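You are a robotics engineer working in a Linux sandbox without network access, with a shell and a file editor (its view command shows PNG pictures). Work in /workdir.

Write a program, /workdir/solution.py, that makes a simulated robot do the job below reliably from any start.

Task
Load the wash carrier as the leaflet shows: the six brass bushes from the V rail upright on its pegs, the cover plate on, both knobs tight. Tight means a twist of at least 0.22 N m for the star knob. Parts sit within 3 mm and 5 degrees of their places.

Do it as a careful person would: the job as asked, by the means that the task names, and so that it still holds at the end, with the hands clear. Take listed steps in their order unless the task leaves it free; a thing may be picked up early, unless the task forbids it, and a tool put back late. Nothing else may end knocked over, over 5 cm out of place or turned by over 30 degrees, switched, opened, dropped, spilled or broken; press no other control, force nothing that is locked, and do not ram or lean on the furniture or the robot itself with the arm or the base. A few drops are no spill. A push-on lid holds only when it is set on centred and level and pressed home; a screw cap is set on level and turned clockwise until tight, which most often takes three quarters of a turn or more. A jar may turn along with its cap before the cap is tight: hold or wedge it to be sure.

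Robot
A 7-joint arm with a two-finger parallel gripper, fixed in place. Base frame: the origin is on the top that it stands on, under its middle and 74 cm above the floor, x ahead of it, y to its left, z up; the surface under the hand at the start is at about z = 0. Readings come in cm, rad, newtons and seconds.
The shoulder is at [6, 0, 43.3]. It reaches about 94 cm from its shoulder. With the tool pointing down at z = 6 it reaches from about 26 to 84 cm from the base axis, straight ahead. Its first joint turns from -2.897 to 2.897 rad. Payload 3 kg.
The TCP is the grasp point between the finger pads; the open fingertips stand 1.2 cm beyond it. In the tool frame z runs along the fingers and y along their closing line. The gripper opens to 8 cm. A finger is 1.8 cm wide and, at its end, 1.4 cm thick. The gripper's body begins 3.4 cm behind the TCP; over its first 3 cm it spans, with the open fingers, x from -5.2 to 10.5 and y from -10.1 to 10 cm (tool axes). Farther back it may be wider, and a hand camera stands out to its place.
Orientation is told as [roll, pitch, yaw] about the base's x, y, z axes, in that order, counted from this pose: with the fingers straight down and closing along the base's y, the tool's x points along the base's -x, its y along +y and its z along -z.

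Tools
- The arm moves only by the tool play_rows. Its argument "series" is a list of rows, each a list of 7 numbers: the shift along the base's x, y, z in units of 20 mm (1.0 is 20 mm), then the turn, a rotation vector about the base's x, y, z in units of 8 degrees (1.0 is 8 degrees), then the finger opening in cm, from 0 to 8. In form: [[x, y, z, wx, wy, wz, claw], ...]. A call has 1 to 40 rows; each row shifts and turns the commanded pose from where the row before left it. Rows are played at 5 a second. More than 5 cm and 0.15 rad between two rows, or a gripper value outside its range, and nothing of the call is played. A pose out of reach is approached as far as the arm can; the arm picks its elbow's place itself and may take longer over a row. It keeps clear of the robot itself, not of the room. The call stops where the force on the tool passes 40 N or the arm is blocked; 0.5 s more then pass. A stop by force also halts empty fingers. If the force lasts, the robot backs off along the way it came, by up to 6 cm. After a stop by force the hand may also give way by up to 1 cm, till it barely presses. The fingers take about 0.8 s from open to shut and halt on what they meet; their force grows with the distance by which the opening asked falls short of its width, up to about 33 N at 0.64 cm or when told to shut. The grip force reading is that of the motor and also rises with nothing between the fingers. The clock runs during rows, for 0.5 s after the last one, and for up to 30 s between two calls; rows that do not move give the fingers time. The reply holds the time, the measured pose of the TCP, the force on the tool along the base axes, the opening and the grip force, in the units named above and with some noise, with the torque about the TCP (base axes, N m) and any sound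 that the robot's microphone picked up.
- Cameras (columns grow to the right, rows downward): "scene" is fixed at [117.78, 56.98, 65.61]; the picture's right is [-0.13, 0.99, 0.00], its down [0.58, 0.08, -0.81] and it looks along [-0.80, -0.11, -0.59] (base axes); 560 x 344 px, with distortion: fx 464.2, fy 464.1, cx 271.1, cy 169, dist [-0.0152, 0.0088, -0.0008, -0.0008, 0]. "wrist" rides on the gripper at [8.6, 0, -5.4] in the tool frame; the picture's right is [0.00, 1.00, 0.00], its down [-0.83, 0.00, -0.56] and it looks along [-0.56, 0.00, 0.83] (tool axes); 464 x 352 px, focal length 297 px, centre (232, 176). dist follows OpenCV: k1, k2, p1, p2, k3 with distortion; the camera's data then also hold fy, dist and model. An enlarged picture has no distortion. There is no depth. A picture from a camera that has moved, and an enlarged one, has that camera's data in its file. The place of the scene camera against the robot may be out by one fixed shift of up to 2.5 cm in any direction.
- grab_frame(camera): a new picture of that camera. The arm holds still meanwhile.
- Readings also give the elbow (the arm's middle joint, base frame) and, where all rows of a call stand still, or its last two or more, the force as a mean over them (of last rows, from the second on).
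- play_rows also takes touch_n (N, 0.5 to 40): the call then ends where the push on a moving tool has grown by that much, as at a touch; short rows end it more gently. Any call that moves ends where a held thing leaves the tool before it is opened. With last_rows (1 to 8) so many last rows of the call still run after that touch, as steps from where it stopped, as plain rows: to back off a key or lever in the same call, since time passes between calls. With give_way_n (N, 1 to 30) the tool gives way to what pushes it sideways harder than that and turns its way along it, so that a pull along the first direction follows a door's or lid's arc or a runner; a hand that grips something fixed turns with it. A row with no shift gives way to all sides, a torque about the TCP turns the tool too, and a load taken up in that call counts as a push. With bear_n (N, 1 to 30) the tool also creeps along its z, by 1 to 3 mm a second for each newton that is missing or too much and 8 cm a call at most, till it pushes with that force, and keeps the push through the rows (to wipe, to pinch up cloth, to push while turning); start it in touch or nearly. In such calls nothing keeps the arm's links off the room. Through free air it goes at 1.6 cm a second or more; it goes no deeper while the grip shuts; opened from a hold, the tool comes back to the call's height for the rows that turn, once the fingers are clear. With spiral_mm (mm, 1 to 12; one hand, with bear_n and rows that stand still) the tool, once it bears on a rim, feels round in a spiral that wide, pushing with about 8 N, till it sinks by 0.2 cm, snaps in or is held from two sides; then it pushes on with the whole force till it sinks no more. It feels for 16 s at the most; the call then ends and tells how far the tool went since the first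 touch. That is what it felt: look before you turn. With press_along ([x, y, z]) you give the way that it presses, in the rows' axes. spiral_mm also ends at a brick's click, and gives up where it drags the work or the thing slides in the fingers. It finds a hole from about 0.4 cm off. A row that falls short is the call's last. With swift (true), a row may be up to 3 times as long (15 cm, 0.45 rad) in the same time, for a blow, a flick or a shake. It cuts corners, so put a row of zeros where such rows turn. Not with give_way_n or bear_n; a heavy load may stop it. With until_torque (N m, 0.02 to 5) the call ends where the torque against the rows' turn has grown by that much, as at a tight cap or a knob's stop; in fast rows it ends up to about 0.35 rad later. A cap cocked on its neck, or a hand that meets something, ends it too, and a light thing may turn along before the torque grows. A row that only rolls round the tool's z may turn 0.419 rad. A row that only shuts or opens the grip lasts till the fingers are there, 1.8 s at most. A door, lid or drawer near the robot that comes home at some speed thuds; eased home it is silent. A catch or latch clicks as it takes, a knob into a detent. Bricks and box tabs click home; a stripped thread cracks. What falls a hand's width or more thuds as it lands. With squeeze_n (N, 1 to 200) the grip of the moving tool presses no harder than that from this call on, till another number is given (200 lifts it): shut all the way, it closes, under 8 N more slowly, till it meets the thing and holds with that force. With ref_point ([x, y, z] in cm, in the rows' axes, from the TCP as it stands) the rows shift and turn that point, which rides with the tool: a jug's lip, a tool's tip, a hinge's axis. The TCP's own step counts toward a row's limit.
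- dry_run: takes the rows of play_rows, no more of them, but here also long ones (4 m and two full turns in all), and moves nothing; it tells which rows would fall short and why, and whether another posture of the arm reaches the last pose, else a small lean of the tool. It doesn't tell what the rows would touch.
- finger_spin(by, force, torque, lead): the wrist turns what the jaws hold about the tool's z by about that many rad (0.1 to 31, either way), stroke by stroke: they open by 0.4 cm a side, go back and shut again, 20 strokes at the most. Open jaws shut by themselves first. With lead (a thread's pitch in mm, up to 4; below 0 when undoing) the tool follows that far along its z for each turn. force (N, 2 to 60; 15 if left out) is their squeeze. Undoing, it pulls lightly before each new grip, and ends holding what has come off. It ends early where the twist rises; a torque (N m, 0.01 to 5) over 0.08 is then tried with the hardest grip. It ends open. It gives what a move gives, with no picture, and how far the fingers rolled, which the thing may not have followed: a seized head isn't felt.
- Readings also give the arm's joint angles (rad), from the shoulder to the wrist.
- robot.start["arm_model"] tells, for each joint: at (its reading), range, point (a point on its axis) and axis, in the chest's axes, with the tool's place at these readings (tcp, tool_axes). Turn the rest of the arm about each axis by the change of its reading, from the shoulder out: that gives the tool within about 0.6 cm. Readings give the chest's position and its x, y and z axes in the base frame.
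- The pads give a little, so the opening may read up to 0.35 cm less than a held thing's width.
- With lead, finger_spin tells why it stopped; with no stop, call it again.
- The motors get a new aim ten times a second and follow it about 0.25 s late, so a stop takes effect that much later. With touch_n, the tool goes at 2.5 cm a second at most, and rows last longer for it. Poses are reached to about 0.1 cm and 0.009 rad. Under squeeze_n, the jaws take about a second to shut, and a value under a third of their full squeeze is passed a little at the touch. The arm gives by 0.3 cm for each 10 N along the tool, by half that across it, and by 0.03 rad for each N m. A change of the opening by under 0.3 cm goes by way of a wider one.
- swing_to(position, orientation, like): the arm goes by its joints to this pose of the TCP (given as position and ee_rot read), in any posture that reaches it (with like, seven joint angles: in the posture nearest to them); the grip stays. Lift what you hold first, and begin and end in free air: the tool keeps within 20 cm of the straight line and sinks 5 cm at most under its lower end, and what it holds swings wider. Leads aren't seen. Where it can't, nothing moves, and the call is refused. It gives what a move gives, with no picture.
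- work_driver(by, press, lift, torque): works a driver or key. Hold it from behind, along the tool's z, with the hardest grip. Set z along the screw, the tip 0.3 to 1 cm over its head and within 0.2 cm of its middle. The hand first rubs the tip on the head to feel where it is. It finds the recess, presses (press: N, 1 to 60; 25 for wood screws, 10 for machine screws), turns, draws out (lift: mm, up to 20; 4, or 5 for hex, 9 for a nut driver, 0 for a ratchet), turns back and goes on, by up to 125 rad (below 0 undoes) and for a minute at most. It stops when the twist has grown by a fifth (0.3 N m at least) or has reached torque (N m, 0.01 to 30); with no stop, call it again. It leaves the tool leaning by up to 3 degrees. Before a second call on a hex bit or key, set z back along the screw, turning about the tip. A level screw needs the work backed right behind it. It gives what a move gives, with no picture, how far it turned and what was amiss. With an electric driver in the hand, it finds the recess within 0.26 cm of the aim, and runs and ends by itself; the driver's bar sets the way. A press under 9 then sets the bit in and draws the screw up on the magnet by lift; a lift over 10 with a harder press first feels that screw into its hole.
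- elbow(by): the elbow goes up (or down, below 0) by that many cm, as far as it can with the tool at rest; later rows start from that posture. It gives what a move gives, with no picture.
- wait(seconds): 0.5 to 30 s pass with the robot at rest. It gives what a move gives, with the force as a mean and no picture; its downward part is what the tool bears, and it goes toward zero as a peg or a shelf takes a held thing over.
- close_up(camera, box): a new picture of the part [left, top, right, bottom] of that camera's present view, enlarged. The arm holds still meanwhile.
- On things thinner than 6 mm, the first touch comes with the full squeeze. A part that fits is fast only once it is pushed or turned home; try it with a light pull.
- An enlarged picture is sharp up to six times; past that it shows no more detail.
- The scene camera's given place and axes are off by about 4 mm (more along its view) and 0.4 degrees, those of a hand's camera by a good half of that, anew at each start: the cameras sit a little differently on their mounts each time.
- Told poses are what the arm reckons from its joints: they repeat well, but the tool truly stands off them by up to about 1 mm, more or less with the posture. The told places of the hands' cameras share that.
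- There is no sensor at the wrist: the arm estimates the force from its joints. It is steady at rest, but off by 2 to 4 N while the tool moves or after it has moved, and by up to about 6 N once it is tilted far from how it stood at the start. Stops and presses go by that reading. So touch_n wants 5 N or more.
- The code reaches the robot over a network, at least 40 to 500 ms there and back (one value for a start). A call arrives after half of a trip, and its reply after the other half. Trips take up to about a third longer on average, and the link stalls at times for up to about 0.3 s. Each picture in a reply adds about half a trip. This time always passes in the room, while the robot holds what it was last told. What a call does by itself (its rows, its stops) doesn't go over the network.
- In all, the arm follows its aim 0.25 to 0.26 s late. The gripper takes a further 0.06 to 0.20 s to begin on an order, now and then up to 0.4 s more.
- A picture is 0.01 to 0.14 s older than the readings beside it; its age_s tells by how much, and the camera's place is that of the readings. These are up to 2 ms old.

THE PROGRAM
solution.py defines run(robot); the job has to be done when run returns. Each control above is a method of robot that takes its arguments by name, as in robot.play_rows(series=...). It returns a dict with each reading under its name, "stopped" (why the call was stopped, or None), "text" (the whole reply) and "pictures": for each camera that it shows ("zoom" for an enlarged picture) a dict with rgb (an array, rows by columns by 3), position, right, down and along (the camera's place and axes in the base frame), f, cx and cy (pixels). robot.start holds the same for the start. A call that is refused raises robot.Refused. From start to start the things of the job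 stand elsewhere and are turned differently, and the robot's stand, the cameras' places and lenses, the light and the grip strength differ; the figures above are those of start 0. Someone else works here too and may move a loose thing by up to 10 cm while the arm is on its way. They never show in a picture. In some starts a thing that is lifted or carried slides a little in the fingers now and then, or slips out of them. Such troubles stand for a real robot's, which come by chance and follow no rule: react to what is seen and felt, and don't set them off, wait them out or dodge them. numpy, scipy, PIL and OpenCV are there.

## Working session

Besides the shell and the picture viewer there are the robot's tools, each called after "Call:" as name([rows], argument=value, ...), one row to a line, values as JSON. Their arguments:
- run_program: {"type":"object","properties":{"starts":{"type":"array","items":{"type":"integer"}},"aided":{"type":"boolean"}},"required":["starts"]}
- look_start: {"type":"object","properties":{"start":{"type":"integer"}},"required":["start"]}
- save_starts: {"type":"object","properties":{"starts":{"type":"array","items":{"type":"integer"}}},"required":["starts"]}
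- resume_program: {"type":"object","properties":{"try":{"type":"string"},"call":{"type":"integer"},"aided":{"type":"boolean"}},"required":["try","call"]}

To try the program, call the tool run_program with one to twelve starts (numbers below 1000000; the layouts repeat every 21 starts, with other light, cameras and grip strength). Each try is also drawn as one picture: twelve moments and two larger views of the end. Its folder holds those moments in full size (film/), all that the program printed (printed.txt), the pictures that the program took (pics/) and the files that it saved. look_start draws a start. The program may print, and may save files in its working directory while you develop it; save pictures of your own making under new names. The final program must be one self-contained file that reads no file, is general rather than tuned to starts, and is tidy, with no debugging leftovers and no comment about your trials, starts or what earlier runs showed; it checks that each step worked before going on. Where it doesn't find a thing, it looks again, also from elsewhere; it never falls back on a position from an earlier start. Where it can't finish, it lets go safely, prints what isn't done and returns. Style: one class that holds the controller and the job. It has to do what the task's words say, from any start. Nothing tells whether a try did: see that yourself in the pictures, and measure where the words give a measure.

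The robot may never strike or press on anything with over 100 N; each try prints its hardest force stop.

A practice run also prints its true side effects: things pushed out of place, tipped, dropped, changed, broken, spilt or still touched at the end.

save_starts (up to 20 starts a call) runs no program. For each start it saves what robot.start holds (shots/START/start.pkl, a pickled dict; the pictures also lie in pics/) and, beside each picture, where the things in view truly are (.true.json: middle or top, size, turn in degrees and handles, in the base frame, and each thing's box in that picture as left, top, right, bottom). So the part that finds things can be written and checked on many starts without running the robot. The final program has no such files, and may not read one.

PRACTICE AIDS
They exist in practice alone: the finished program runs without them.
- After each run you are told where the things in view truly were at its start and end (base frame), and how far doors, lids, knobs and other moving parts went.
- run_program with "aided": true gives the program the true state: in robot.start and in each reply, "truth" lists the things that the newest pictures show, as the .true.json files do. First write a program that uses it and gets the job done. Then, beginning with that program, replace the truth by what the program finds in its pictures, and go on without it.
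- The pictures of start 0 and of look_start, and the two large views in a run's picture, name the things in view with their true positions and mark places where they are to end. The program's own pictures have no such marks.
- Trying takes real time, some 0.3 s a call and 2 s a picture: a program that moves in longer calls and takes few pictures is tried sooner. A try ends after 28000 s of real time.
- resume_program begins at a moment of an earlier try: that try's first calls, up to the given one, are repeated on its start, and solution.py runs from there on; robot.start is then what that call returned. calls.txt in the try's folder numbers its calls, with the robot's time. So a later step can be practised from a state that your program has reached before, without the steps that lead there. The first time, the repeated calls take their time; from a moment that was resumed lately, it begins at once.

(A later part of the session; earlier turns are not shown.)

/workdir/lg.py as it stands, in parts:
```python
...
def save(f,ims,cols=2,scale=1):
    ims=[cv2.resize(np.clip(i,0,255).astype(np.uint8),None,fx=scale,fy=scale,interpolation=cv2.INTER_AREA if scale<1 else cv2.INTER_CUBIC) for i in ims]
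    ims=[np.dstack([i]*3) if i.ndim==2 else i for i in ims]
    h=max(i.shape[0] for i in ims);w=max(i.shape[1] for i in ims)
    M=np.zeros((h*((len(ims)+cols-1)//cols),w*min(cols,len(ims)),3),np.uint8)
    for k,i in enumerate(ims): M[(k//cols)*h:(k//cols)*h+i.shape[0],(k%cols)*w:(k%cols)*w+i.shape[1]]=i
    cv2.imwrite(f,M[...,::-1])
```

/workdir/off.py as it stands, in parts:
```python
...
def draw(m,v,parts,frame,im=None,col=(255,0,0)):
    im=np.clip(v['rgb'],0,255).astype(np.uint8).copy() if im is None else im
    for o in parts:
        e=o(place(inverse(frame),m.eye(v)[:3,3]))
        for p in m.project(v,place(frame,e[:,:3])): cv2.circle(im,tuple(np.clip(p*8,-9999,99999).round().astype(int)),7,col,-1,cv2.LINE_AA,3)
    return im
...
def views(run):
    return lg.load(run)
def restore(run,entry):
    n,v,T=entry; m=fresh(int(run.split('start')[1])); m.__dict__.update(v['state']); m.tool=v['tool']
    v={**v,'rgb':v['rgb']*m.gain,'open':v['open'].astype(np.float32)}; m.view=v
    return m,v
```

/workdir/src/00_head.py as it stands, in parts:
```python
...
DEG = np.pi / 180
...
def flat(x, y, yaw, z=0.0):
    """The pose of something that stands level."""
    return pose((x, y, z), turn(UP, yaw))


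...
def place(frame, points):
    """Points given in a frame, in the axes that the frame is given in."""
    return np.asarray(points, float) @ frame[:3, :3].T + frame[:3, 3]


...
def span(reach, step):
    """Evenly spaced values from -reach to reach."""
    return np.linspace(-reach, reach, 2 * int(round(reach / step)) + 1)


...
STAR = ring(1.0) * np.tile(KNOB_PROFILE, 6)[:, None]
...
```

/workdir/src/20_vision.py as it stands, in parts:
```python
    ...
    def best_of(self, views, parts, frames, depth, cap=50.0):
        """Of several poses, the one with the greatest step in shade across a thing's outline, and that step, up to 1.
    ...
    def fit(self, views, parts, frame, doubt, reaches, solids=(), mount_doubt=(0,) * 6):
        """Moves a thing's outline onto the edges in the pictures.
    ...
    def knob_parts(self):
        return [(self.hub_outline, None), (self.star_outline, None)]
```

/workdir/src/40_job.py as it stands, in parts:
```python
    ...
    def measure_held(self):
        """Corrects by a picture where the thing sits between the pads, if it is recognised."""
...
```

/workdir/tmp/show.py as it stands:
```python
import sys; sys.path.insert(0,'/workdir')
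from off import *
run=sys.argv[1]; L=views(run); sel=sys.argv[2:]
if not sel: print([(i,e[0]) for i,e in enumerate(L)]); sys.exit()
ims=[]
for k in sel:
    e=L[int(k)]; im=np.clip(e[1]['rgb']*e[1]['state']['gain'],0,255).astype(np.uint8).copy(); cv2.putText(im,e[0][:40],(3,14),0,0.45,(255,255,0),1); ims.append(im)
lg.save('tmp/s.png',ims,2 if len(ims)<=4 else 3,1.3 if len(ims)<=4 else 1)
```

```bash
cd /workdir; grep -v '^  *fit\|^fit' runs/029_start22/log.txt | cut -c1-210 | awk '/put_cover_on/{f=1} f' | head -135
```

```text
== 208 put_cover_on ()
    plans look_from 24 13 0.1s cost 0.4 room 20.2 [-0.98  0.86  0.03  1.28 -0.33  0.82 -2.11]
209 357s swing look_from<locate_cover  p [49.23, -66.04, 25.37] r [ 0.   17.3  77.69] f [0.3, 2.5, 1.6] gap 6.59 0.1 
    plans put_cover_on 10 7 0.3s cost 1.2 room 1.9 [-1.29  1.25  0.44  1.09 -0.59  0.71 -2.97]
    plans look_from 12 12 0.0s cost 0.5 room 14.8 [-1.07  0.44 -0.05  1.95 -0.12  1.21 -0.22]
211 361s swing look_from<check_bushes  p [26.69, -47.62, 23.49] r [  0.23  27.62 -47.9 ] f [-0.3, -0.3, -0.6] gap 6.59 0.1 
    best find_rim 1.00
    best find_rim 1.00
    best find_rim 0.94
    best find_rim 0.98
    best find_rim 1.00
    best find_rim 0.87
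== 212 fetch_cover 
213 362s play_ grip<open_to  p [26.69, -47.63, 23.5] r [  0.23  27.62 -47.78] f [-0.5, 0.3, -0.8] gap 4.5 0.1 
214 366s swing reach_cover<fetch_cover  p [48.92, -66.81, 9.95] r [  0.23  11.97 127.02] f [1.5, 2.6, 1.7] gap 4.5 0.0 
217 368s play_ lower<reach_cover  p [48.92, -66.93, 6.59] r [  0.11  11.97 126.91] f [0.4, 2.3, 2.3] gap 4.5 0.0 
218 370s play_ lower<reach_cover {'touch_n': 13.0} p [48.9, -66.88, 3.95] r [ -0.4   11.97 126.8 ] f [0.1, 1.5, 0.3] gap 4.5 0.2 
219 371s play_ grip<take  p [48.89, -66.89, 3.96] r [ -0.4   11.97 126.8 ] f [0.1, 1.3, 0.6] gap 1.8 25.9 
220 373s play_ fetch_cover<method  p [48.87, -66.9, 5.92] r [ -0.4   11.97 126.8 ] f [-0.1, 2.9, 1.4] gap 0.0 18.3 
== 220 let_go ()
221 374s play_ grip<release  p [48.88, -66.91, 5.93] r [ -0.4   11.97 126.8 ] f [0.3, 3.1, 0.8] gap 1.51 0.1 
222 378s play_ let_go<method {'touch_n': 20} p [48.92, -66.91, 15.97] r [ -0.4   11.97 126.8 ] f [0.9, 3.0, -0.9] gap 1.51 0.1 
== 222 survey ()
223 380s play_ survey<method  p [48.88, -66.94, 25.98] r [ -0.4   11.97 126.8 ] f [0.0, 1.5, 0.2] gap 1.51 0.1 
    plans look_from 12 9 0.0s cost 1.4 room 14.0 [-1.22 -0.82  0.14  2.66 -0.11  1.22 -1.89]
224 384s swing look_from<survey  p [18.55, -29.71, 48.79] r [ 0.   12.61 45.38] f [1.1, 0.7, -1.1] gap 1.51 0.1 
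    plans look_from 12 10 0.0s cost 0.6 room 25.0 [-0.64  0.6   0.01  1.1  -0.48  1.52 -1.39]
226 388s swing look_from<survey  p [57.6, -49.87, 49.12] r [ 0.   27.5  45.38] f [1.0, 1.9, 0.0] gap 1.51 0.0 
    best find_leaflet 0.92
    best find_rim 0.99
    best find_rim 0.75
    best find_rim 1.00
    best find_rim 1.00
    best find_rim 0.77
    best find_rim 0.57
== 227 put_cover_on ()
    plans look_from 24 13 0.1s cost 0.3 room 20.1 [-1.01  0.86  0.07  1.28 -0.38  0.82 -2.09]
228 392s swing look_from<locate_cover  p [49.08, -66.07, 25.42] r [ 0.11 17.7  77.92] f [-0.6, 1.7, 1.9] gap 1.51 0.0 
    plans put_cover_on 10 6 0.2s cost 1.2 room 1.9 [-1.29  1.24  0.44  1.09 -0.59  0.7  -2.97]
    plans look_from 12 12 0.0s cost 0.5 room 14.8 [-1.08  0.45 -0.04  1.94 -0.12  1.22 -0.22]
230 395s swing look_from<check_bushes  p [26.78, -47.7, 23.52] r [  0.    27.39 -47.67] f [-0.3, 2.3, 0.6] gap 1.51 0.0 
    best find_rim 1.00
    best find_rim 1.00
    best find_rim 0.96
    best find_rim 0.94
    best find_rim 1.00
    best find_rim 0.95
== 231 fetch_cover 
232 397s play_ grip<open_to  p [26.78, -47.71, 23.52] r [  0.11  27.39 -47.61] f [-0.2, 2.0, 0.7] gap 4.5 0.1 
233 401s swing reach_cover<fetch_cover  p [48.88, -66.91, 10.01] r [ -0.17  11.8  126.8 ] f [-0.2, 1.2, 0.2] gap 4.5 0.2 
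236 403s play_ lower<reach_cover  p [48.8, -66.86, 6.47] r [  0.11  12.09 127.2 ] f [0.9, 1.6, 3.0] gap 4.5 0.0 
237 404s play_ lower<reach_cover {'touch_n': 13.0} p [48.88, -66.82, 3.97] r [  0.11  12.09 127.2 ] f [-0.4, 2.4, 0.6] gap 4.5 0.0 
238 406s play_ grip<take  p [48.87, -66.84, 3.99] r [  0.11  12.09 127.14] f [0.0, 1.9, 0.3] gap 1.8 25.8 
239 408s play_ fetch_cover<method  p [48.96, -66.83, 6.07] r [  0.11  12.09 127.14] f [2.1, 0.9, -0.1] gap 0.0 0.1 
== 239 let_go ()
240 408s play_ grip<release  p [48.94, -66.83, 5.94] r [  0.11  12.09 127.14] f [1.8, 2.4, 0.6] gap 1.51 0.1 
241 413s play_ let_go<method {'touch_n': 20} p [48.93, -66.77, 15.96] r [  0.11  12.09 127.14] f [1.2, 2.2, -0.6] gap 1.51 0.0 
== 241 survey ()
242 415s play_ survey<method  p [48.89, -66.83, 25.93] r [  0.11  12.09 127.14] f [-0.6, 2.1, -1.0] gap 1.51 0.0 
    plans look_from 12 9 0.0s cost 1.4 room 14.0 [-1.24 -0.82  0.15  2.66 -0.1   1.22 -1.9 ]
243 419s swing look_from<survey  p [18.57, -29.62, 48.77] r [-0.29 12.49 45.38] f [-0.6, 0.6, 2.2] gap 1.51 0.1 
    plans look_from 12 10 0.0s cost 0.6 room 25.0 [-0.64  0.6   0.01  1.1  -0.48  1.52 -1.39]
245 422s swing look_from<survey  p [57.57, -49.89, 49.16] r [ 0.06 27.5  45.49] f [-0.8, 2.4, -0.4] gap 1.51 0.0 
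    best find_leaflet 0.93
    best find_rim 0.98
    best find_rim 0.70
    best find_rim 1.00
    best find_rim 1.00
    best find_rim 0.79
    best find_rim 0.61
== 246 put_cover_on ()
    plans look_from 24 13 0.1s cost 0.3 room 20.1 [-1.01  0.86  0.07  1.28 -0.38  0.82 -2.09]
247 426s swing look_from<locate_cover  p [49.22, -66.03, 25.39] r [ 0.17 17.48 77.69] f [-0.5, 2.7, 2.0] gap 1.51 0.1 
    plans put_cover_on 10 6 0.2s cost 1.2 room 1.9 [-1.29  1.25  0.44  1.09 -0.59  0.71 -2.97]
    plans look_from 12 12 0.1s cost 0.5 room 14.8 [-1.08  0.45 -0.04  1.94 -0.12  1.22 -0.22]
249 430s swing look_from<check_bushes  p [26.84, -47.7, 23.56] r [ -0.17  27.5  -47.78] f [-0.9, 1.7, 0.5] gap 1.51 0.0 
    best find_rim 1.00
    best find_rim 1.00
    best find_rim 0.96
    best find_rim 0.91
    best find_rim 1.00
    best find_rim 0.96
== 250 fetch_cover 
251 431s play_ grip<open_to  p [26.85, -47.7, 23.54] r [ -0.11  27.5  -48.19] f [-0.3, 2.1, 0.5] gap 4.5 0.1 
252 436s swing reach_cover<fetch_cover  p [48.95, -66.81, 10.0] r [  0.17  12.03 127.02] f [0.7, 1.6, 1.9] gap 4.5 0.1 
255 437s play_ lower<reach_cover  p [49.01, -66.89, 6.41] r [ -0.29  11.8  127.31] f [-1.3, 1.7, 1.0] gap 4.5 0.0 
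256 439s play_ lower<reach_cover {'touch_n': 13.0} p [48.89, -66.8, 4.1] r [  0.06  12.43 127.02] f [0.5, 2.4, 1.3] gap 4.5 0.1 
257 440s play_ grip<take  p [48.89, -66.81, 4.11] r [  0.06  12.43 127.02] f [0.0, 1.8, 1.3] gap 1.8 25.7 
258 442s play_ fetch_cover<method  p [48.87, -66.85, 6.08] r [  0.06  12.43 126.91] f [-0.8, 0.0, -3.0] gap 1.8 26.0 
259 450s play_ fetch_cover<method  p [23.52, -43.89, 18.1] r [  0.17  11.8  -47.67] f [1.2, 2.5, -3.0] gap 1.8 26.2 
== 259 seat_cover ()
    held cover True moved [ 0.   -0.06 -0.03] 0.2 at [ 23.42 -43.85  14.01] -47.6 tilt 0.5 true [23.6, -43.8, 16.2] 133.0 0
261 452s play_ lower<set_down  p [23.47, -43.91, 15.15] r [ -0.29  12.38 -48.19] f [-1.0, 0.8, -2.9] gap 1.8 26.0 
262 453s play_ lower<set_down {'touch_n': 13.0} p [23.44, -44.02, 14.39] r [ -0.11  12.2  -48.19] f [-0.9, 1.3, -1.9] gap 1.8 25.8 stopped in row 5: the force on the tool changed by as much as was asked; the co
    held cover True moved [-0.05  0.04 -0.02] 0.2 at [ 23.37 -43.99  10.32] -48.1 tilt 0.3 true [23.5, -43.9, 12.5] 132.0 0
264 459s play_ press_home<seat_cover {'bear_n': 12, 'spiral_mm': 3, 'press_along': [0, 0, -1]} p [23.37, -43.87, 12.79] r [ -0.4    9.68 -47.61] f [1.4, 2.2, -1.9] gap 1.8 25.1 stopped in row 2: it sank and bea
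    held cover True moved [ 0.21 -0.04  0.04] 2.6 at [ 23.23 -43.86   8.72] -47.5 tilt 0.4 true [23.4, -43.8, 10.9] 133.0 0
266 461s play_ seat_cover<method  p [23.38, -43.84, 18.16] r [ -0.29   9.8  -47.5 ] f [-1.6, 0.5, -3.9] gap 1.8 25.8 
    held cover True moved [-0.03  0.02  0.  ] 0.1 at [ 23.28 -43.82  14.08] -47.5 tilt 0.3 true [23.4, -43.8, 16.3] 133.0 0
268 463s play_ lower<set_down  p [23.42, -43.94, 15.21] r [ -0.4   9.8 -47.5] f [0.3, 1.9, -3.6] gap 1.8 25.8 
269 465s play_ lower<set_down {'touch_n': 13.0} p [23.34, -43.89, 12.8] r [  0.11   9.8  -47.5 ] f [-2.5, 0.7, -3.3] gap 1.8 25.9 stopped in row 8: the force on the tool changed by as much as was asked; the com
    held cover True moved [-0.01 -0.   -0.03] 0.1 at [ 23.27 -43.86   8.75] -47.5 tilt 0.3 true [23.4, -43.8, 10.9] 133.0 0
271 476s play_ press_home<seat_cover {'bear_n': 12, 'spiral_mm': 3, 'press_along': [0, 0, -1]} p [23.39, -43.83, 12.12] r [ -0.11  10.31 -47.33] f [-2.9, -0.4, -0.5] gap 1.8 25.7 stopped in row 2: it sank and b
    held cover True moved [ 0.01 -0.   -0.06] 0.8 at [ 23.28 -43.79   8.13] -47.9 tilt 0.2 true [23.5, -43.7, 10.3] 132.0 0
273 478s play_ grip<release  p [23.43, -43.84, 12.12] r [ -0.11  10.31 -46.81] f [-0.6, 0.6, -0.4] gap 4.5 0.1 
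274 479s play_ seat_cover<method  p [23.41, -43.83, 20.16] r [ -0.11  10.31 -46.81] f [-0.6, 0.8, -0.4] gap 4.5 0.1 
    plans look_from 12 11 0.1s cost 0.2 room 20.2 [-1.04  0.34 -0.08  1.92 -0.11  1.35 -0.25]
275 481s swing look_from<check_cover  p [26.91, -47.53, 30.27] r [  0.17  27.5  -46.58] f [-0.3, 0.9, -1.2] gap 4.5 0.0 
== 276 put_knob_on (0,)
    plans look_from 32 17 0.1s cost 0.5 room 7.5 [-1.42  0.08 -0.04  2.8   0.08  0.74  0.04]
277 483s swing look_from<locate_knob  p [9.48, -26.55, 16.67] r [ -0.23  27.39 -90.18] f [-0.5, 0.4, -1.0] gap 4.5 0.0 
280 486s play_ grip<open_to  p [9.51, -26.56, 16.66] r [ -0.29  27.39 -90.07] f [-0.9, 0.2, -1.0] gap 5.62 0.1 
    plans knob_plans 716 48 3.4s cost 2.1 room 1.2 [-1.85  0.17  0.52  2.84 -0.47  0.57  0.02]
281 492s swing pick_knob<put_knob_on  p [12.89, -25.83, 14.18] r [ -0.11  23.2  -50.88] f [-1.9, 2.6, -0.2] gap 5.62 0.1 
283 496s play_ pick_knob<put_knob_on {'touch_n': 20} p [10.61, -23.02, 5.84] r [ -0.11  22.75 -51.51] f [-0.7, 1.2, 0.7] gap 5.62 0.0 
285 499s play_ pick_knob<put_knob_on {'touch_n': 13.0} p [9.54, -21.72, 1.85] r [  0.29  22.8  -50.99] f [-1.4, 0.3, -0.6] gap 5.62 0.1 
286 500s play_ grip<take  p [9.54, -21.72, 1.85] r [  0.29  22.8  -50.99] f [-1.5, 0.3, -0.5] gap 3.38 26.0 
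287 504s play_ pick_knob<put_knob_on  p [12.88, -25.76, 14.15] r [ -0.23  23.2  -51.22] f [-0.8, 1.9, 0.2] gap 3.38 26.2 
== 287 start_knob (0,)
    plans start_knob 16 16 0.1s cost 0.2 room 2.2 [-1.41  0.19  0.12  2.63 -0.3   0.7  -0.18]
288 505s swing start_knob<method  p [14.18, -33.59, 16.38] r [ -0.11  22.69 -48.01] f [-1.0, 2.4, -1.7] gap 3.35 26.5 
    held knob True moved [ 0.19 -0.06 -0.12] 0.0 at [ 14.06 -33.55  14.72] -48.0 tilt 0.2 true [14.2, -33.5, 15.6] -124.0 0
291 507s play_ lower<start_knob  p [14.33, -33.63, 12.74] r [ -0.11  22.8  -47.5 ] f [-1.3, 1.9, 0.2] gap 3.35 25.8 
292 509s play_ lower<start_knob {'touch_n': 13.0} p [14.13, -33.58, 11.3] r [ -0.23  22.98 -48.13] f [-5.4, 2.2, 1.4] gap 3.35 26.5 stopped in row 9: the force on the tool changed by as much as was asked; the c
293 511s play_ grip<release  p [14.13, -33.58, 11.3] r [ -0.11  22.98 -48.13] f [0.0, 1.1, 0.3] gap 5.65 0.0 
294 512s play_ start_knob<method  p [14.26, -33.6, 16.35] r [  0.29  22.92 -47.78] f [-1.3, 2.2, -0.2] gap 5.65 0.0 
    plans look_at_knob 16 15 0.2s cost 1.3 room 0.9 [-2.32  0.2   0.81  2.83 -0.71  0.22 -0.38]
295 515s swing look_at_knob<look_at_knob  p [14.15, -33.61, 16.38] r [ -0.11  -0.11 -25.21] f [-0.2, 1.8, 0.8] gap 5.65 0.1 
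    best look_at_knob 0.95
    knob on stud [-13.8   0. ] [ 14.01 -33.56   9.52] gap 0.77 true [14.1, -33.5, 10.6] -123.0 0 cover true [23.5, -43.8, 10.3] 132.0 0
== 297 put_knob_on (1,)
    plans look_from 32 22 0.1s cost 0.5 room 4.5 [-0.74  0.13  0.15  2.73  0.11  0.76  0.11]
298 518s swing look_from<locate_knob  p [31.08, -15.05, 16.64] r [  0.11  27.5  -44.98] f [-1.4, 2.3, -1.2] gap 5.65 0.0 
    plans knob_plans 1000 60 2.4s cost 3.2 room 0.9 [ 0.01  0.22 -0.27  2.91  1.83  0.19 -2.87]
301 528s swing pick_knob<put_knob_on  p [26.7, -12.19, 12.6] r [-0.11 -8.31 44.81] f [0.9, 1.5, -0.9] gap 5.65 0.0 
```

```bash
cd /workdir && for s in 23 39; do echo "#### $s"; grep -n -B6 -A5 'passed\|blocked\|40 N' runs/029_start$s/log.txt | cut -c1-260 | head -40; done; echo '#### 33'; grep -B32 -A3 'SETBACK\|== .* let_go' runs/029_start33/log.txt | cut -c1-230 | head -60
```

```text
#### 23
521-372 1052s swing look_at_knob<look_at_knob  p [33.65, -12.38, 16.31] r [ 0.11  0.   43.6 ] f [-0.2, -0.3, 0.5] gap 5.61 0.0 
522-    best look_at_knob 0.98
523-    fit look_at_knob 0.96 [ 33.61 -12.4    8.81] 15.57 by [ 0.01 -0.05 -0.01]
524-    knob on stud [-13.85   0.01] [ 33.61 -12.4    8.81] gap 0.06 true [33.7, -12.3, 9.8] 76.0 0 cover true [47.5, -12.6, 10.3] -1.0 0
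525-375 1055s play_ lower<spin  p [33.58, -12.36, 14.45] r [ 0.11  0.   43.49] f [-1.3, -0.4, 0.5] gap 5.61 0.1 
526-376 1057s play_ lower<spin {'touch_n': 13.0} p [33.56, -12.42, 10.92] r [-0.34 -0.11 43.37] f [0.2, -1.2, 1.4] gap 5.61 0.0 
527:377 1069s finge spin<tighten {'by': 4.71238898038469, 'force': 60, 'torque': 0.35, 'lead': 1.25} p [33.66, -12.37, 11.0] r [  0.    -0.29 -37.18] f [0.9, -0.7, -1.2] gap 3.38 38.4 the force on the tool passed its limit at 40 N (the readings are from after 
528-378 1070s play_ grip<spin  p [33.65, -12.38, 10.99] r [  0.    -0.29 -37.18] f [-0.4, -1.5, 1.9] gap 5.59 0.0 
529-379 1072s play_ spin<tighten  p [33.6, -12.4, 14.99] r [  0.    -0.29 -37.18] f [0.1, -1.1, 0.8] gap 5.59 0.0 
530-    plans look_at_knob 1 1 0.1s cost 2.8 room 0.8 [-1.35  0.08  0.78  2.98 -0.5   0.12 -0.83]
531-380 1075s swing look_at_knob<look_at_knob  p [33.7, -12.37, 16.33] r [ 0.11  0.17 43.43] f [-1.4, -0.6, 1.6] gap 5.59 0.1 
532-    best look_at_knob 0.97
#### 39
350-244 504s swing start_knob<method  p [68.21, 6.11, 27.92] r [ 0.    0.   63.71] f [2.5, -1.9, 0.5] gap 3.43 43.9 
351-245 507s swing start_knob<method  p [32.97, -13.0, 16.05] r [ 0.11 -0.11  6.3 ] f [1.8, -1.0, -0.5] gap 3.43 44.2 
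352-    fit measure_held 0.92 [ 32.9  -12.9   14.65] 6.41 by [-0.11  0.1   0.06]
353-    held knob True moved [ 0.06  0.11 -0.12] 0.0 at [ 32.9  -12.9   14.65] 6.3 tilt 0.2 true [33.0, -13.0, 15.6] -54.0 0
354-248 509s play_ lower<start_knob  p [33.09, -13.13, 12.5] r [-0.17  0.17  6.02] f [-1.2, -1.1, 0.0] gap 3.43 44.3 
355-249 510s play_ lower<start_knob {'touch_n': 13.0} p [33.09, -13.1, 11.86] r [-0.11  0.17  6.02] f [-1.4, 1.0, -1.0] gap 3.43 43.7 stopped in row 5: the force on the tool changed by as much as was asked; the commanded pose now lies on the row's line, as far
356:250 519s play_ press_home<start_knob {'bear_n': 10, 'spiral_mm': 3, 'press_along': [0, 0, -1]} p [32.92, -12.87, 10.87] r [-2.29 -0.69  7.33] f [-0.8, -0.9, 1.2] gap 3.43 43.7 stopped in row 2: the force on the tool passed its limit at 40 N (the readings a
357-251 520s play_ grip<release  p [32.93, -12.87, 10.87] r [-2.41 -0.57  7.28] f [1.5, -1.6, 1.0] gap 5.64 0.1 
358-252 521s play_ start_knob<method  p [32.97, -12.85, 15.86] r [-2.29 -0.57  7.28] f [-1.2, -2.5, -0.7] gap 5.64 0.1 
359-    plans look_at_knob 16 16 0.2s cost 2.8 room 0.8 [ 0.33  0.06 -0.67  3.    0.36  0.1  -0.81]
360-253 523s swing look_at_knob<look_at_knob  p [33.01, -13.02, 16.29] r [-0.17  0.    6.3 ] f [1.3, -1.0, -1.4] gap 5.64 0.0 
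361-    best look_at_knob 0.97
#### 33
    fit recognise_knob 0.45 [19.8  -4.02  1.03] -150.60 by [0.11 0.02 0.32]
    fit recognise_knob 0.44 [16.91 -7.65  1.81] 70.88 by [0.28 0.22 0.01]
    fit recognise_knob 0.43 [18.51 -4.75  2.54] 162.20 by [0.21 0.13 0.34]
    plans knob_plans 252 38 1.2s cost 3.0 room 1.3 [-0.5   0.34  0.37  2.77 -0.47  0.84  0.12]
248 428s swing pick_knob<put_knob_on  p [26.67, -3.48, 11.81] r [ 0.11 41.77 14.27] f [-0.2, 2.7, 0.4] gap 5.63 0.0 
250 433s play_ pick_knob<put_knob_on {'touch_n': 20} p [20.86, -4.88, 5.23] r [-0.29 42.23 13.52] f [-0.6, 2.0, -0.4] gap 5.63 0.2 
    fit recognise_knob 0.94 [17.95 -5.6   0.07] 4.16 by [-0.09  0.06  0.07]
252 436s play_ pick_knob<put_knob_on {'touch_n': 13.0} p [17.9, -5.6, 1.75] r [ 0.11 41.88 14.21] f [-1.5, 1.7, 1.2] gap 5.63 0.0 
253 437s play_ grip<take  p [17.89, -5.59, 1.77] r [ 0.11 41.88 14.21] f [-0.3, 2.2, -0.4] gap 3.37 38.0 
254 441s play_ pick_knob<put_knob_on  p [26.67, -3.48, 11.83] r [ 0.11 41.88 14.21] f [0.1, 1.6, 0.2] gap 3.37 38.5 
== 254 start_knob (1,)
    plans start_knob 16 14 0.1s cost 0.4 room 1.9 [-0.17  0.66  0.05  1.9  -1.07  0.9  -0.78]
255 443s swing start_knob<method  p [39.48, -5.58, 24.79] r [-0.11 41.77 14.09] f [-1.2, 1.6, -0.5] gap 3.37 37.9 
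256 444s swing start_knob<method  p [64.9, -16.3, 16.27] r [ 0.17 41.71 85.08] f [-1.3, 1.1, -1.3] gap 3.33 37.9 
    fit measure_held 0.81 [ 64.87 -16.37  14.91] 74.49 by [-0.02 -0.05  0.43]
    held knob True moved [ 0.37  0.02 -0.22] 0.0 at [ 64.87 -16.37  14.91] 85.0 tilt 0.2 true [64.9, -16.4, 15.6] 72.0 0
259 446s play_ lower<start_knob  p [65.0, -16.25, 12.49] r [-0.52 41.88 85.14] f [-1.4, 0.7, -0.8] gap 3.33 38.0 
260 448s play_ lower<start_knob {'touch_n': 13.0} p [64.83, -16.18, 11.24] r [ 0.   42.28 85.31] f [-0.6, -0.7, 0.2] gap 3.33 37.8 stopped in row 7: the force on the tool changed by as much as was asked; the commanded pose now lie
261 466s play_ press_home<start_knob {'bear_n': 10, 'spiral_mm': 3, 'press_along': [0, 0, -1]} p [64.83, -16.17, 11.23] r [ 0.17 42.51 87.2 ] f [8.7, -1.0, 1.0] gap 3.33 37.8 
262 467s play_ start_knob<method  p [64.46, -16.14, 16.12] r [ 0.17 42.46 86.97] f [-1.4, 1.9, -0.4] gap 3.33 38.2 
    fit measure_held 0.88 [ 64.43 -16.26  14.78] 76.51 by [0.   0.01 0.02]
    held knob True moved [ 0.03 -0.    0.01] 0.0 at [ 64.43 -16.26  14.78] 86.9 tilt 0.6 true [64.4, -16.2, 15.4] 73.0 0
264 469s play_ lower<start_knob  p [64.95, -16.14, 12.4] r [ 0.11 42.11 85.08] f [-1.1, 1.3, 0.0] gap 3.33 38.5 
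265 471s play_ lower<start_knob {'touch_n': 13.0} p [64.89, -16.17, 11.93] r [ 0.11 42.11 85.08] f [-1.5, 1.2, 0.0] gap 3.33 37.6 stopped in row 7: the force on the tool changed by as much as was asked; the commanded pose now lies
266 473s play_ press_home<start_knob {'bear_n': 10, 'spiral_mm': 5, 'press_along': [0, 0, -1]} p [64.83, -16.13, 11.25] r [ 0.23 41.88 85.08] f [-1.4, 0.4, 0.8] gap 3.33 38.1 stopped in row 2: it sank and bears again, or is held f
267 474s play_ start_knob<method  p [64.74, -16.13, 16.24] r [ 0.29 41.88 85.08] f [-0.7, -0.5, -1.9] gap 3.33 38.3 
    fit measure_held 0.81 [ 64.72 -16.2   14.9 ] 74.51 by [0.02 0.03 0.01]
    held knob True moved [-0.02 -0.01 -0.02] 0.0 at [ 64.72 -16.2   14.9 ] 84.9 tilt 0.2 true [64.7, -16.2, 15.5] 71.0 0
269 476s play_ lower<start_knob  p [65.02, -16.26, 12.43] r [-0.23 42.23 85.2 ] f [-0.3, 0.6, -1.4] gap 3.33 38.4 
270 478s play_ lower<start_knob {'touch_n': 13.0} p [64.93, -16.18, 11.94] r [ 0.52 41.71 85.49] f [-2.2, 0.6, -0.8] gap 3.33 37.9 stopped in row 6: the force on the tool changed by as much as was asked; the commanded pose now lie
271 481s play_ press_home<start_knob {'bear_n': 10, 'spiral_mm': 7, 'press_along': [0, 0, -1]} p [64.84, -16.16, 11.25] r [ 0.29 41.71 85.43] f [-0.5, 1.2, -0.7] gap 3.33 37.4 stopped in row 2: it sank and bears again, or is held 
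272 482s play_ start_knob<method  p [64.81, -16.12, 16.24] r [ 0.52 41.6  85.49] f [-2.0, 0.5, -1.7] gap 3.33 37.9 
== 272 let_go ()
273 484s play_ put_back<let_go {'touch_n': 20} p [64.81, -16.15, 20.04] r [ 0.52 41.65 85.49] f [-1.3, 0.6, -0.6] gap 3.33 37.5 
    plans stand 0 0 0.0s
    plans stand 384 16 3.4s cost 1.3 room 1.1 [ 0.    1.11 -0.01  1.21 -0.7   1.24 -0.8 ]
```

```bash
cd /workdir && grep -v '^  *fit\|^fit' runs/029_start22/log.txt | cut -c1-330 | awk '/== 297/{f=1} f' | head -32;  python3 tmp/show.py 029_start22 | tr ')' '\n' | grep -n 'knob' | head -20; sed -n '527p' runs/029_start23/log.txt; sed -n '356p' runs/029_start39/log.txt
```

```text
== 297 put_knob_on (1,)
    plans look_from 32 22 0.1s cost 0.5 room 4.5 [-0.74  0.13  0.15  2.73  0.11  0.76  0.11]
298 518s swing look_from<locate_knob  p [31.08, -15.05, 16.64] r [  0.11  27.5  -44.98] f [-1.4, 2.3, -1.2] gap 5.65 0.0 
    plans knob_plans 1000 60 2.4s cost 3.2 room 0.9 [ 0.01  0.22 -0.27  2.91  1.83  0.19 -2.87]
301 528s swing pick_knob<put_knob_on  p [26.7, -12.19, 12.6] r [-0.11 -8.31 44.81] f [0.9, 1.5, -0.9] gap 5.65 0.0 
303 532s play_ pick_knob<put_knob_on {'touch_n': 20} p [26.63, -12.08, 3.58] r [ 0.   -7.91 45.09] f [-1.2, 0.0, 0.4] gap 5.65 0.0 
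305 535s play_ pick_knob<put_knob_on  p [26.74, -12.17, 12.51] r [ 0.   -7.91 45.09] f [0.3, 0.6, -0.4] gap 5.65 0.1 
    SETBACK the knob could not be gripped
== 305 let_go ()
306 536s play_ grip<release  p [26.76, -12.17, 12.51] r [ 0.   -7.91 45.09] f [-0.5, 0.2, -0.3] gap 7.16 0.1 
307 542s play_ let_go<method {'touch_n': 20} p [26.7, -12.23, 22.5] r [ 0.11 -7.79 45.09] f [-1.3, 1.3, 0.7] gap 7.16 0.1 
== 307 survey ()
308 543s play_ survey<method  p [26.7, -12.13, 24.06] r [ 0.   -7.68 45.32] f [-0.2, 1.6, -0.1] gap 7.16 0.2 
    plans look_from 12 9 0.0s cost 1.8 room 14.0 [-1.24 -0.82  0.15  2.66 -0.1   1.22 -1.9 ]
309 546s swing look_from<survey  p [34.95, -31.84, 26.89] r [-21.6   -6.99  57.3 ] f [0.5, 2.0, -0.5] gap 7.16 0.0 
310 548s swing look_from<survey  p [18.55, -29.61, 48.83] r [-0.29 12.32 45.44] f [-0.4, 0.4, 0.1] gap 7.16 0.2 
    plans look_from 12 10 0.0s cost 0.6 room 25.0 [-0.64  0.6   0.01  1.1  -0.48  1.52 -1.39]
312 552s swing look_from<survey  p [57.55, -49.86, 49.18] r [-0.23 27.39 45.38] f [-0.2, 2.2, 0.9] gap 7.16 0.0 
    best find_leaflet 0.98
    plans look_from 12 11 0.0s cost 0.5 room 21.2 [-0.95 -0.08 -0.04  2.56 -0.77  0.71 -1.17]
314 556s swing look_from<check_cover  p [27.01, -40.23, 30.36] r [-0.17 27.5  45.38] f [-0.7, -1.4, 1.1] gap 7.16 0.1 
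== 315 put_knob_on (1,)
    plans look_from 32 21 0.1s cost 0.4 room 4.5 [-0.59  0.13  0.01  2.73  0.14  0.76  0.09]
316 559s swing look_from<locate_knob  p [31.06, -15.02, 16.67] r [  0.17  27.33 -44.98] f [-2.3, 1.7, -0.3] gap 7.16 0.1 
319 563s play_ grip<open_to  p [31.05, -15.05, 16.67] r [  0.23  27.39 -44.92] f [-2.2, 2.0, -0.3] gap 5.65 0.1 
    plans knob_plans 1000 60 2.1s cost 3.2 room 0.9 [ 0.01  0.22 -0.27  2.91  1.83  0.19 -2.87]
320 570s swing pick_knob<put_knob_on  p [26.69, -12.16, 12.63] r [-0.06 -8.08 44.81] f [0.3, 1.2, 0.6] gap 5.65 0.0 
322 575s play_ pick_knob<put_knob_on {'touch_n': 20} p [26.68, -12.12, 3.57] r [-0.11 -8.08 45.32] f [-0.3, 2.1, -0.5] gap 5.65 0.0 
324 577s play_ pick_knob<put_knob_on  p [26.62, -12.2, 12.56] r [ 0.   -7.68 44.81] f [-2.8, 0.8, -0.5] gap 5.65 0.2 
    SETBACK the knob could not be gripped
== 324 let_go ()
325 578s play_ grip<release  p [26.63, -12.2, 12.56] r [ 0.   -7.68 44.81] f [-2.5, 1.3, 0.3] gap 7.16 0.0 
61:, (60, '278 look_from<locate_knob'
62:, (61, '279 close_up<locate_knob'
63:, (62, '284 close_up<pick_knob'
65:, (64, '297 close_up<look_at_knob'
66:, (65, '299 look_from<locate_knob'
67:, (66, '300 close_up<locate_knob'
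68:, (67, '304 close_up<pick_knob'
72:, (71, '317 look_from<locate_knob'
73:, (72, '318 close_up<locate_knob'
74:, (73, '323 close_up<pick_knob'
78:, (77, '336 look_from<locate_knob'
79:, (78, '337 close_up<locate_knob'
80:, (79, '342 close_up<pick_knob'
84:, (83, '355 look_from<locate_knob'
85:, (84, '356 close_up<locate_knob'
86:, (85, '361 close_up<pick_knob'
90:, (89, '374 look_from<locate_knob'
91:, (90, '375 close_up<locate_knob'
92:, (91, '380 close_up<pick_knob'
377 1069s finge spin<tighten {'by': 4.71238898038469, 'force': 60, 'torque': 0.35, 'lead': 1.25} p [33.66, -12.37, 11.0] r [  0.    -0.29 -37.18] f [0.9, -0.7, -1.2] gap 3.38 38.4 the force on the tool passed its limit at 40 N (the readings are from after the stop); the commanded pose is now the measured one
250 519s play_ press_home<start_knob {'bear_n': 10, 'spiral_mm': 3, 'press_along': [0, 0, -1]} p [32.92, -12.87, 10.87] r [-2.29 -0.69  7.33] f [-0.8, -0.9, 1.2] gap 3.43 43.7 stopped in row 2: the force on the tool passed its limit at 40 N (the readings are from after the stop); the commanded pose is now the measured one
```

```bash
cd /workdir && python3 tmp/show.py 029_start22 65 66 67 73; awk '/== 297/{f=1} f' runs/029_start22/log.txt | grep 'fit rec' | head -6
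```

```text
    fit recognise_knob 1.00 [ 27.17 -11.65  -0.  ] -4.94 by [-0.03 -0.   -0.  ]
    fit recognise_knob 0.58 [ 26.6  -11.67   0.01] -5.29 by [ 1.23 -0.02 -0.7 ]
    fit recognise_knob 0.46 [ 25.14 -15.1    0.84] 163.78 by [ 0.03 -0.15 -0.96]
    fit recognise_knob 0.67 [ 27.17 -11.66   3.  ] 175.05 by [-0.03 -0.01  0.8 ]
    fit recognise_knob 0.31 [ 27.21 -10.72  -0.1 ] -12.89 by [ 0.05  0.08 -0.1 ]
    fit recognise_knob 1.00 [ 27.16 -11.66   0.02] 55.05 by [-0.03 -0.01  0.02]
```

View /workdir/tmp/s.png

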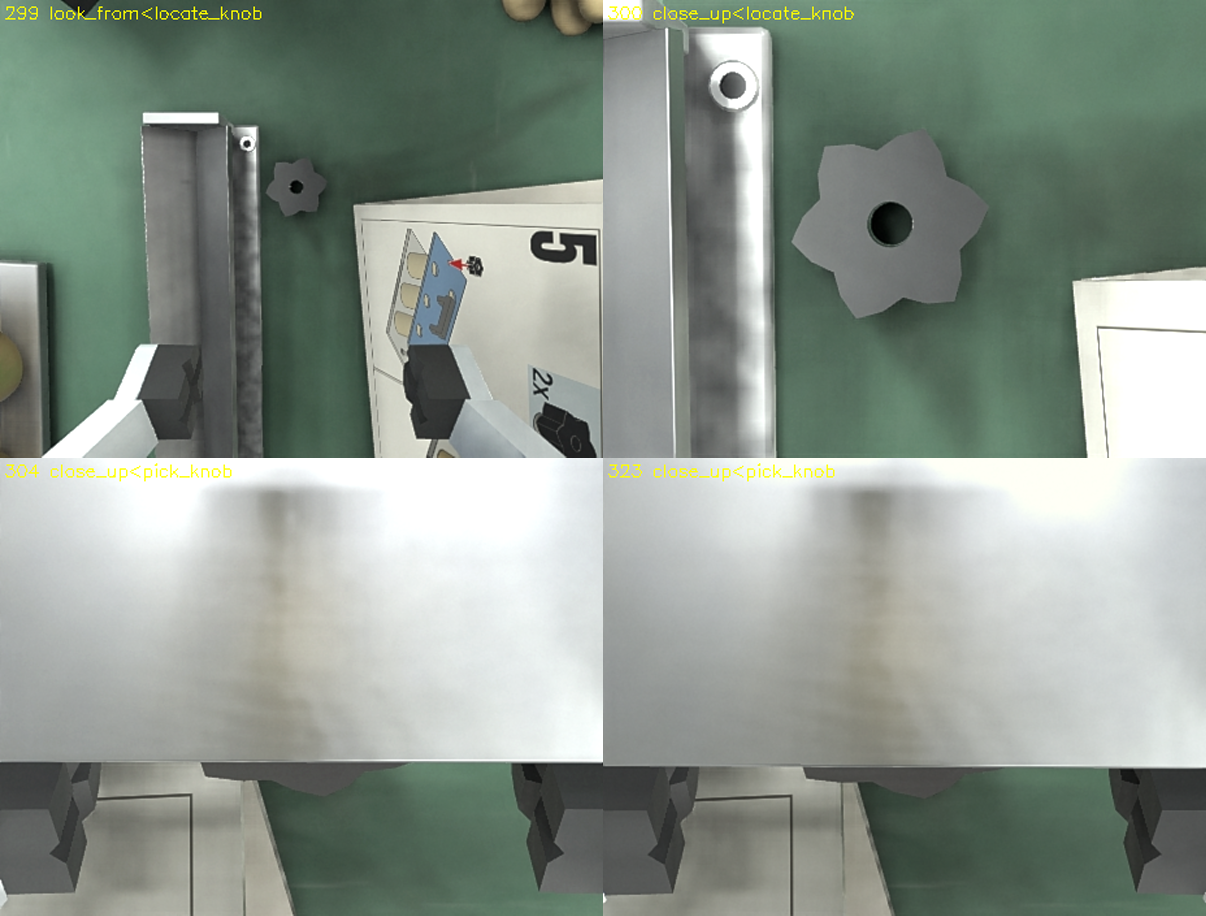

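```bash
cd /workdir && cat > tmp/hk.py <<'E'
import re,glob,numpy as np,sys
np.set_printoptions(precision=2,suppress=True,linewidth=200)
num=lambda s:np.array([float(x) for x in re.findall(r'-?\d+\.?\d*',s)])
for f in sorted(glob.glob(f'runs/{sys.argv[1]}_*/log.txt')):
    L=open(f).read().split('\n'); r=None;step=''
    for i,l in enumerate(L):
        if l.startswith('=='): step=l
        m=re.search(r' r \[(.*?)\]',l)
        if m: r=num(m[1])
        m=re.search(r'held knob (\w+) moved \[(.*?)\] .* at \[(.*?)\].*true \[(.*?)\]',l)
        if m and 'start_knob' in step:
            e=num(m[3])-num(m[4])+(0,0,1.1); h=np.radians(r[2]); e2=np.array([e[0]*np.cos(h)+e[1]*np.sin(h),-e[0]*np.sin(h)+e[1]*np.cos(h),e[2]])
            nxt=[x for x in L[i+1:i+5] if 'lower' in x or 'press' in x]
            z=[num(re.search(r' p \[(.*?)\]',x)[1])[2] for x in nxt]
            print(f[9:16],m[1][0],'lean %4.0f'%-r[1],'moved',num(m[2]),'err(fwd,side,up)',e2,'z',z[1:],'press' if any('press' in x for x in nxt) else '')
E
python3 tmp/hk.py 029; grep -h 'finge' runs/029_start23/log.txt | cut -c1-20,90-330
```

```text
start21 T lean  -23 moved [ 0.1   0.07 -0.18] err(fwd,side,up) [0.04 0.05 0.15] z [np.float64(11.28)] 
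start21 T lean    0 moved [ 0.16  0.05 -0.17] err(fwd,side,up) [-0.04  0.03  0.13] z [np.float64(11.08)] 
start22 T lean  -23 moved [ 0.19 -0.06 -0.12] err(fwd,side,up) [-0.06 -0.14  0.22] z [np.float64(11.3)] 
start23 T lean  -36 moved [ 0.18 -0.03 -0.19] err(fwd,side,up) [ 0.08 -0.06  0.23] z [np.float64(11.25)] 
start23 T lean   -0 moved [ 0.26  0.04 -0.14] err(fwd,side,up) [0.01 0.18 0.13] z [np.float64(10.92)] 
start25 T lean  -42 moved [ 0.1  -0.   -0.17] err(fwd,side,up) [-0.01  0.    0.29] z [np.float64(11.34)] 
start25 T lean  -23 moved [ 0.13  0.03 -0.15] err(fwd,side,up) [-0.03  0.07  0.2 ] z [np.float64(11.23)] 
start29 T lean  -16 moved [ 0.06  0.03 -0.14] err(fwd,side,up) [0.13 0.06 0.18] z [np.float64(11.21)] 
start29 T lean  -23 moved [ 0.02  0.04 -0.05] err(fwd,side,up) [0.12 0.03 0.08] z [np.float64(11.31)] 
start31 T lean  -30 moved [ 0.15  0.   -0.11] err(fwd,side,up) [0.07 0.01 0.16] z [np.float64(11.32)] 
start31 T lean   -0 moved [ 0.23  0.   -0.2 ] err(fwd,side,up) [-0.06 -0.03  0.19] z [np.float64(11.05)] 
start33 T lean  -23 moved [ 0.09  0.06 -0.15] err(fwd,side,up) [0.14 0.03 0.14] z [np.float64(11.16)] 
start33 T lean  -42 moved [ 0.37  0.02 -0.22] err(fwd,side,up) [0.03 0.03 0.41] z [np.float64(11.24), np.float64(11.23)] press
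start33 T lean  -42 moved [ 0.03 -0.    0.01] err(fwd,side,up) [-0.06 -0.03  0.48] z [np.float64(11.93), np.float64(11.25)] press
start33 T lean  -42 moved [-0.02 -0.01 -0.02] err(fwd,side,up) [ 0.   -0.02  0.5 ] z [np.float64(11.94), np.float64(11.25)] press
start33 T lean    0 moved [ 0.14 -0.01 -0.14] err(fwd,side,up) [-0.01  0.    0.21] z [np.float64(10.91)] 
start34 T lean  -23 moved [ 0.06  0.02 -0.14] err(fwd,side,up) [0.17 0.04 0.19] z [np.float64(11.19)] 
start34 T lean  -23 moved [ 0.1   0.01 -0.16] err(fwd,side,up) [ 0.17 -0.02  0.23] z [np.float64(11.13)] 
start35 T lean  -30 moved [-0.57  0.01  1.07] err(fwd,side,up) [-0.03 -0.05  0.22] z [np.float64(12.7)] 
start35 T lean  -23 moved [ 0.22  0.1  -0.14] err(fwd,side,up) [-0.03  0.08  0.14] z [np.float64(11.21)] 
start36 T lean  -47 moved [ 0.08  0.01 -0.15] err(fwd,side,up) [ 0.02 -0.02  0.18] z [np.float64(11.2)] 
start36 T lean   -0 moved [ 0.24 -0.06 -0.21] err(fwd,side,up) [-0.01 -0.05  0.26] z [np.float64(10.89)] 
start39 T lean    0 moved [ 0.06  0.11 -0.12] err(fwd,side,up) [-0.09  0.11  0.15] z [np.float64(11.86), np.float64(10.87)] press
start39 T lean    0 moved [ 0.15  0.06 -0.14] err(fwd,side,up) [0.08 0.03 0.16] z [np.float64(11.56), np.float64(10.92)] press
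start40 T lean   -0 moved [ 0.32 -0.17 -0.19] err(fwd,side,up) [-0.01 -0.02  0.21] z [np.float64(11.86), np.float64(11.0)] press
start40 T lean   -0 moved [ 0.24 -0.05 -0.15] err(fwd,side,up) [-0.2   0.02  0.2 ] z [np.float64(11.74), np.float64(11.0)] press
295 685s finge spin<3.62, -12.42, 11.43] r [   0.17    0.52 -154.18] f [-0.5, -0.4, 0.8] gap 5.35 0.0 
303 756s finge spin<d': 1.25} p [33.63, -12.43, 10.91] r [  0.4    0.92 -89.78] f [-0.6, -1.4, 0.2] gap 5.16 0.0 
314 830s finge spin<1.19, -13.02, 11.38] r [ -0.46  -0.52 -18.39] f [-0.7, 0.9, 0.8] gap 5.26 0.0 
322 901s finge spin<1.17, -13.02, 10.96] r [  0.92   0.17 -19.14] f [-0.8, -0.1, 2.0] gap 5.16 0.1 
333 928s finge spin< 1.25} p [61.26, -13.1, 10.95] r [  0.11   0.23 -91.67] f [0.8, -1.0, 0.9] gap 5.21 0.1 
342 962s finge spin< 1.25} p [61.25, -13.1, 10.87] r [ -0.52   0.   107.2 ] f [-0.2, 0.2, -0.6] gap 5.21 0.1 the twist at the wrist rose to the torque asked for
350 987s finge spin< 1.25} p [61.23, -13.01, 10.93] r [  0.11  -0.11 173.09] f [-0.9, -0.5, 0.9] gap 5.12 0.0 the twist at the wrist rose to the torque asked for
358 1010s finge spin: 1.25} p [61.28, -13.01, 10.9] r [ -0.23  -0.17 177.22] f [-0.4, -0.9, 0.7] gap 5.22 0.1 the twist at the wrist rose to the torque asked for
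369 1046s finge spin: 1.25} p [33.6, -12.44, 11.06] r [ -0.4   -0.11 -46.7 ] f [0.0, -0.6, 0.6] gap 5.31 0.0 
377 1069s finge spin: 1.25} p [33.66, -12.37, 11.0] r [  0.    -0.29 -37.18] f [0.9, -0.7, -1.2] gap 3.38 38.4 the force on the tool passed its limit at 40 N (the readings are from after the stop); the commanded pose is now the measured one
385 1095s finge spin: 1.25} p [33.58, -12.37, 10.96] r [ 0.    0.11 27.1 ] f [0.4, -0.7, 1.2] gap 5.13 0.1 the twist at the wrist rose to the torque asked for
393 1118s finge spin: 1.25} p [33.67, -12.33, 10.85] r [ 0.    0.11 42.8 ] f [-1.4, -0.8, 0.1] gap 5.29 0.1 the twist at the wrist rose to the torque asked for
404 1147s finge spin: 1.25} p [61.18, -13.03, 10.92] r [  0.     0.29 176.7 ] f [0.6, -0.4, 0.0] gap 5.12 0.0 the twist at the wrist rose to the torque asked for
415 1176s finge spin: 1.25} p [33.7, -12.31, 10.97] r [ 0.4  0.  33.4] f [-0.2, -1.2, 0.0] gap 5.22 0.1 the twist at the wrist rose to the torque asked for
```

```bash
cd /workdir && for d in runs/029_* runs/026_*; do echo -n "$d grip $(grep -m1 'grip<take' $d/log.txt | awk '{print $NF}'): "; awk '/^== .* tighten \(/{printf " |%s",$4} /finge spin<tighten/{ if ($0~/twist at the wrist/) printf " T"; else if ($0~/passed its limit/) printf " F"; else printf " -"}' $d/log.txt; echo; done
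cat > tmp/hk2.py <<'E'
import sys; sys.path.insert(0,'/workdir')
from off import *
import glob
base=S.STAR.copy(); R={}
for run in sorted(glob.glob('runs/029_*')):
    run=run[5:]; L=views(run)
    for e in L:
        if 'measure_held' in e[0] and e[1]['state']['holding']=='knob':
            for k in (1.0,1.02,1.03):
                S.STAR[:]=base*k
                m,v=restore(run,e); m.close_up=lambda *a:v
                m.measure_held(); w=m.tool@m.held
                t=min([t for t in e[2] if 'knob' in t['name']],key=lambda t:np.linalg.norm(t['centre']-w[:3,3]))
                err=place(w,(0,0,1.1))-t['centre']; err=m.tool[:3,:3].T@err
                R.setdefault(k,[]).append(np.r_[err,(m.tool[:3,:3]@err)[2]])
for k,v in R.items(): v=np.array(v); print(k,len(v),'mean',v.mean(0),'sd',v.std(0),'max',np.abs(v).max(0))
E
python3 tmp/hk2.py
```

```text
runs/029_start21 grip 33.0:  |(1,) - T T |(0,) - T T |(1,) T |(0,) T
runs/029_start22 grip 26.2: 
runs/029_start23 grip 39.0:  |(1,) - T T T |(0,) - F T T |(1,) T |(0,) T
runs/029_start25 grip 27.9:  |(1,) - T |(0,) - T T |(1,) T |(0,) T
runs/029_start29 grip 41.8:  |(1,) - T |(0,) - T |(1,) T |(0,) T T
runs/029_start31 grip 30.2:  |(1,) - T |(0,) - T |(1,) T |(0,) T
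runs/029_start33 grip 37.5:  |(1,) - T |(0,) - T T |(1,) T |(0,) T
runs/029_start34 grip 24.0:  |(1,) - T T |(0,) - T T |(1,) T |(0,) T T
runs/029_start35 grip 33.9:  |(1,) - T T |(0,) - T T T |(1,) T |(0,) T
runs/029_start36 grip 28.6:  |(1,) - T T |(0,) - T T |(1,) T |(0,) T
runs/029_start39 grip 43.6:  |(1,) T T T |(0,) - T |(1,) T |(0,) T
runs/029_start40 grip 33.5:  |(1,) - T T |(0,) - T T |(1,) T |(0,) T
runs/026_start21 grip 33.2: 
runs/026_start22 grip 25.8: 
runs/026_start24 grip 31.0:  |(1,) - T T T |(0,) - T T |(1,) T |(0,) T
runs/026_start25 grip 28.0: 
runs/026_start26 grip 40.0:  |(1,) - T |(0,) - T |(1,) T |(0,) T
runs/026_start27 grip 44.4:  |(1,) - T T |(0,) - T |(1,) T |(0,) T T
runs/026_start28 grip 22.4:  |(1,) - T T T |(0,) - T T T |(1,) T |(0,) T
runs/026_start29 grip : 
runs/026_start30 grip 23.0:  |(1,) - T |(0,) - T |(1,) T |(0,) T
runs/026_start32 grip 21.0:  |(1,) - - T T |(0,) - T |(1,) T |(0,) -
runs/026_start38 grip 25.1:  |(1,) - T T |(0,) - T |(1,) T |(0,) T
runs/026_start40 grip 33.2: 
1.0 32 mean [ 0.1   0.01 -0.21  0.24] sd [0.14 0.07 0.08 0.12] max [0.36 0.18 0.4  0.53]
1.02 32 mean [ 0.01  0.01 -0.16  0.17] sd [0.2  0.07 0.1  0.17] max [0.76 0.18 0.49 0.81]
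1.03 32 mean [-0.02  0.01 -0.14  0.14] sd [0.23 0.07 0.12 0.2 ] max [0.6  0.18 0.5  0.73]
```

```bash
cd /workdir && cat > tmp/hk3.py <<'E'
import sys; sys.path.insert(0,'/workdir')
from off import *
ims=[]
for run,ks in (('029_start33',(1,)),('029_start25',(0,)),('029_start40',(-1,)),('029_start34',(0,))):
    L=[e for e in views(run) if 'measure_held' in e[0] and e[1]['state']['holding']=='knob']
    for k in ks:
        e=L[k]; m,v=restore(run,e); m.close_up=lambda *a:v; m.measure_held(); w=m.tool@m.held
        t=min([t for t in e[2] if 'knob' in t['name']],key=lambda t:np.linalg.norm(t['centre']-w[:3,3]))
        P=m.knob_parts(); w2,sh=m.fit([v],P,max((m.best_of([v],P,(w@flat(0,0,y))[None],0.12,20.0) for y in span(30,3)*DEG),key=lambda f:f[1])[0],(0.2,0.03,0.15,0,0,0.2),(0.15,0.1))
        im=draw(m,v,[p[0] for p in P],w2,np.clip(v['rgb']*1.6,0,255).astype(np.uint8).copy()); cv2.putText(im,run+' %.2f'%(place(w,(0,0,1.1))-t['centre'])[2],(3,14),0,0.45,(255,255,0),1); ims.append(im)
lg.save('tmp/s.png',ims,2,1.5)
E
python3 tmp/hk3.py
```

```text
(no output)
```

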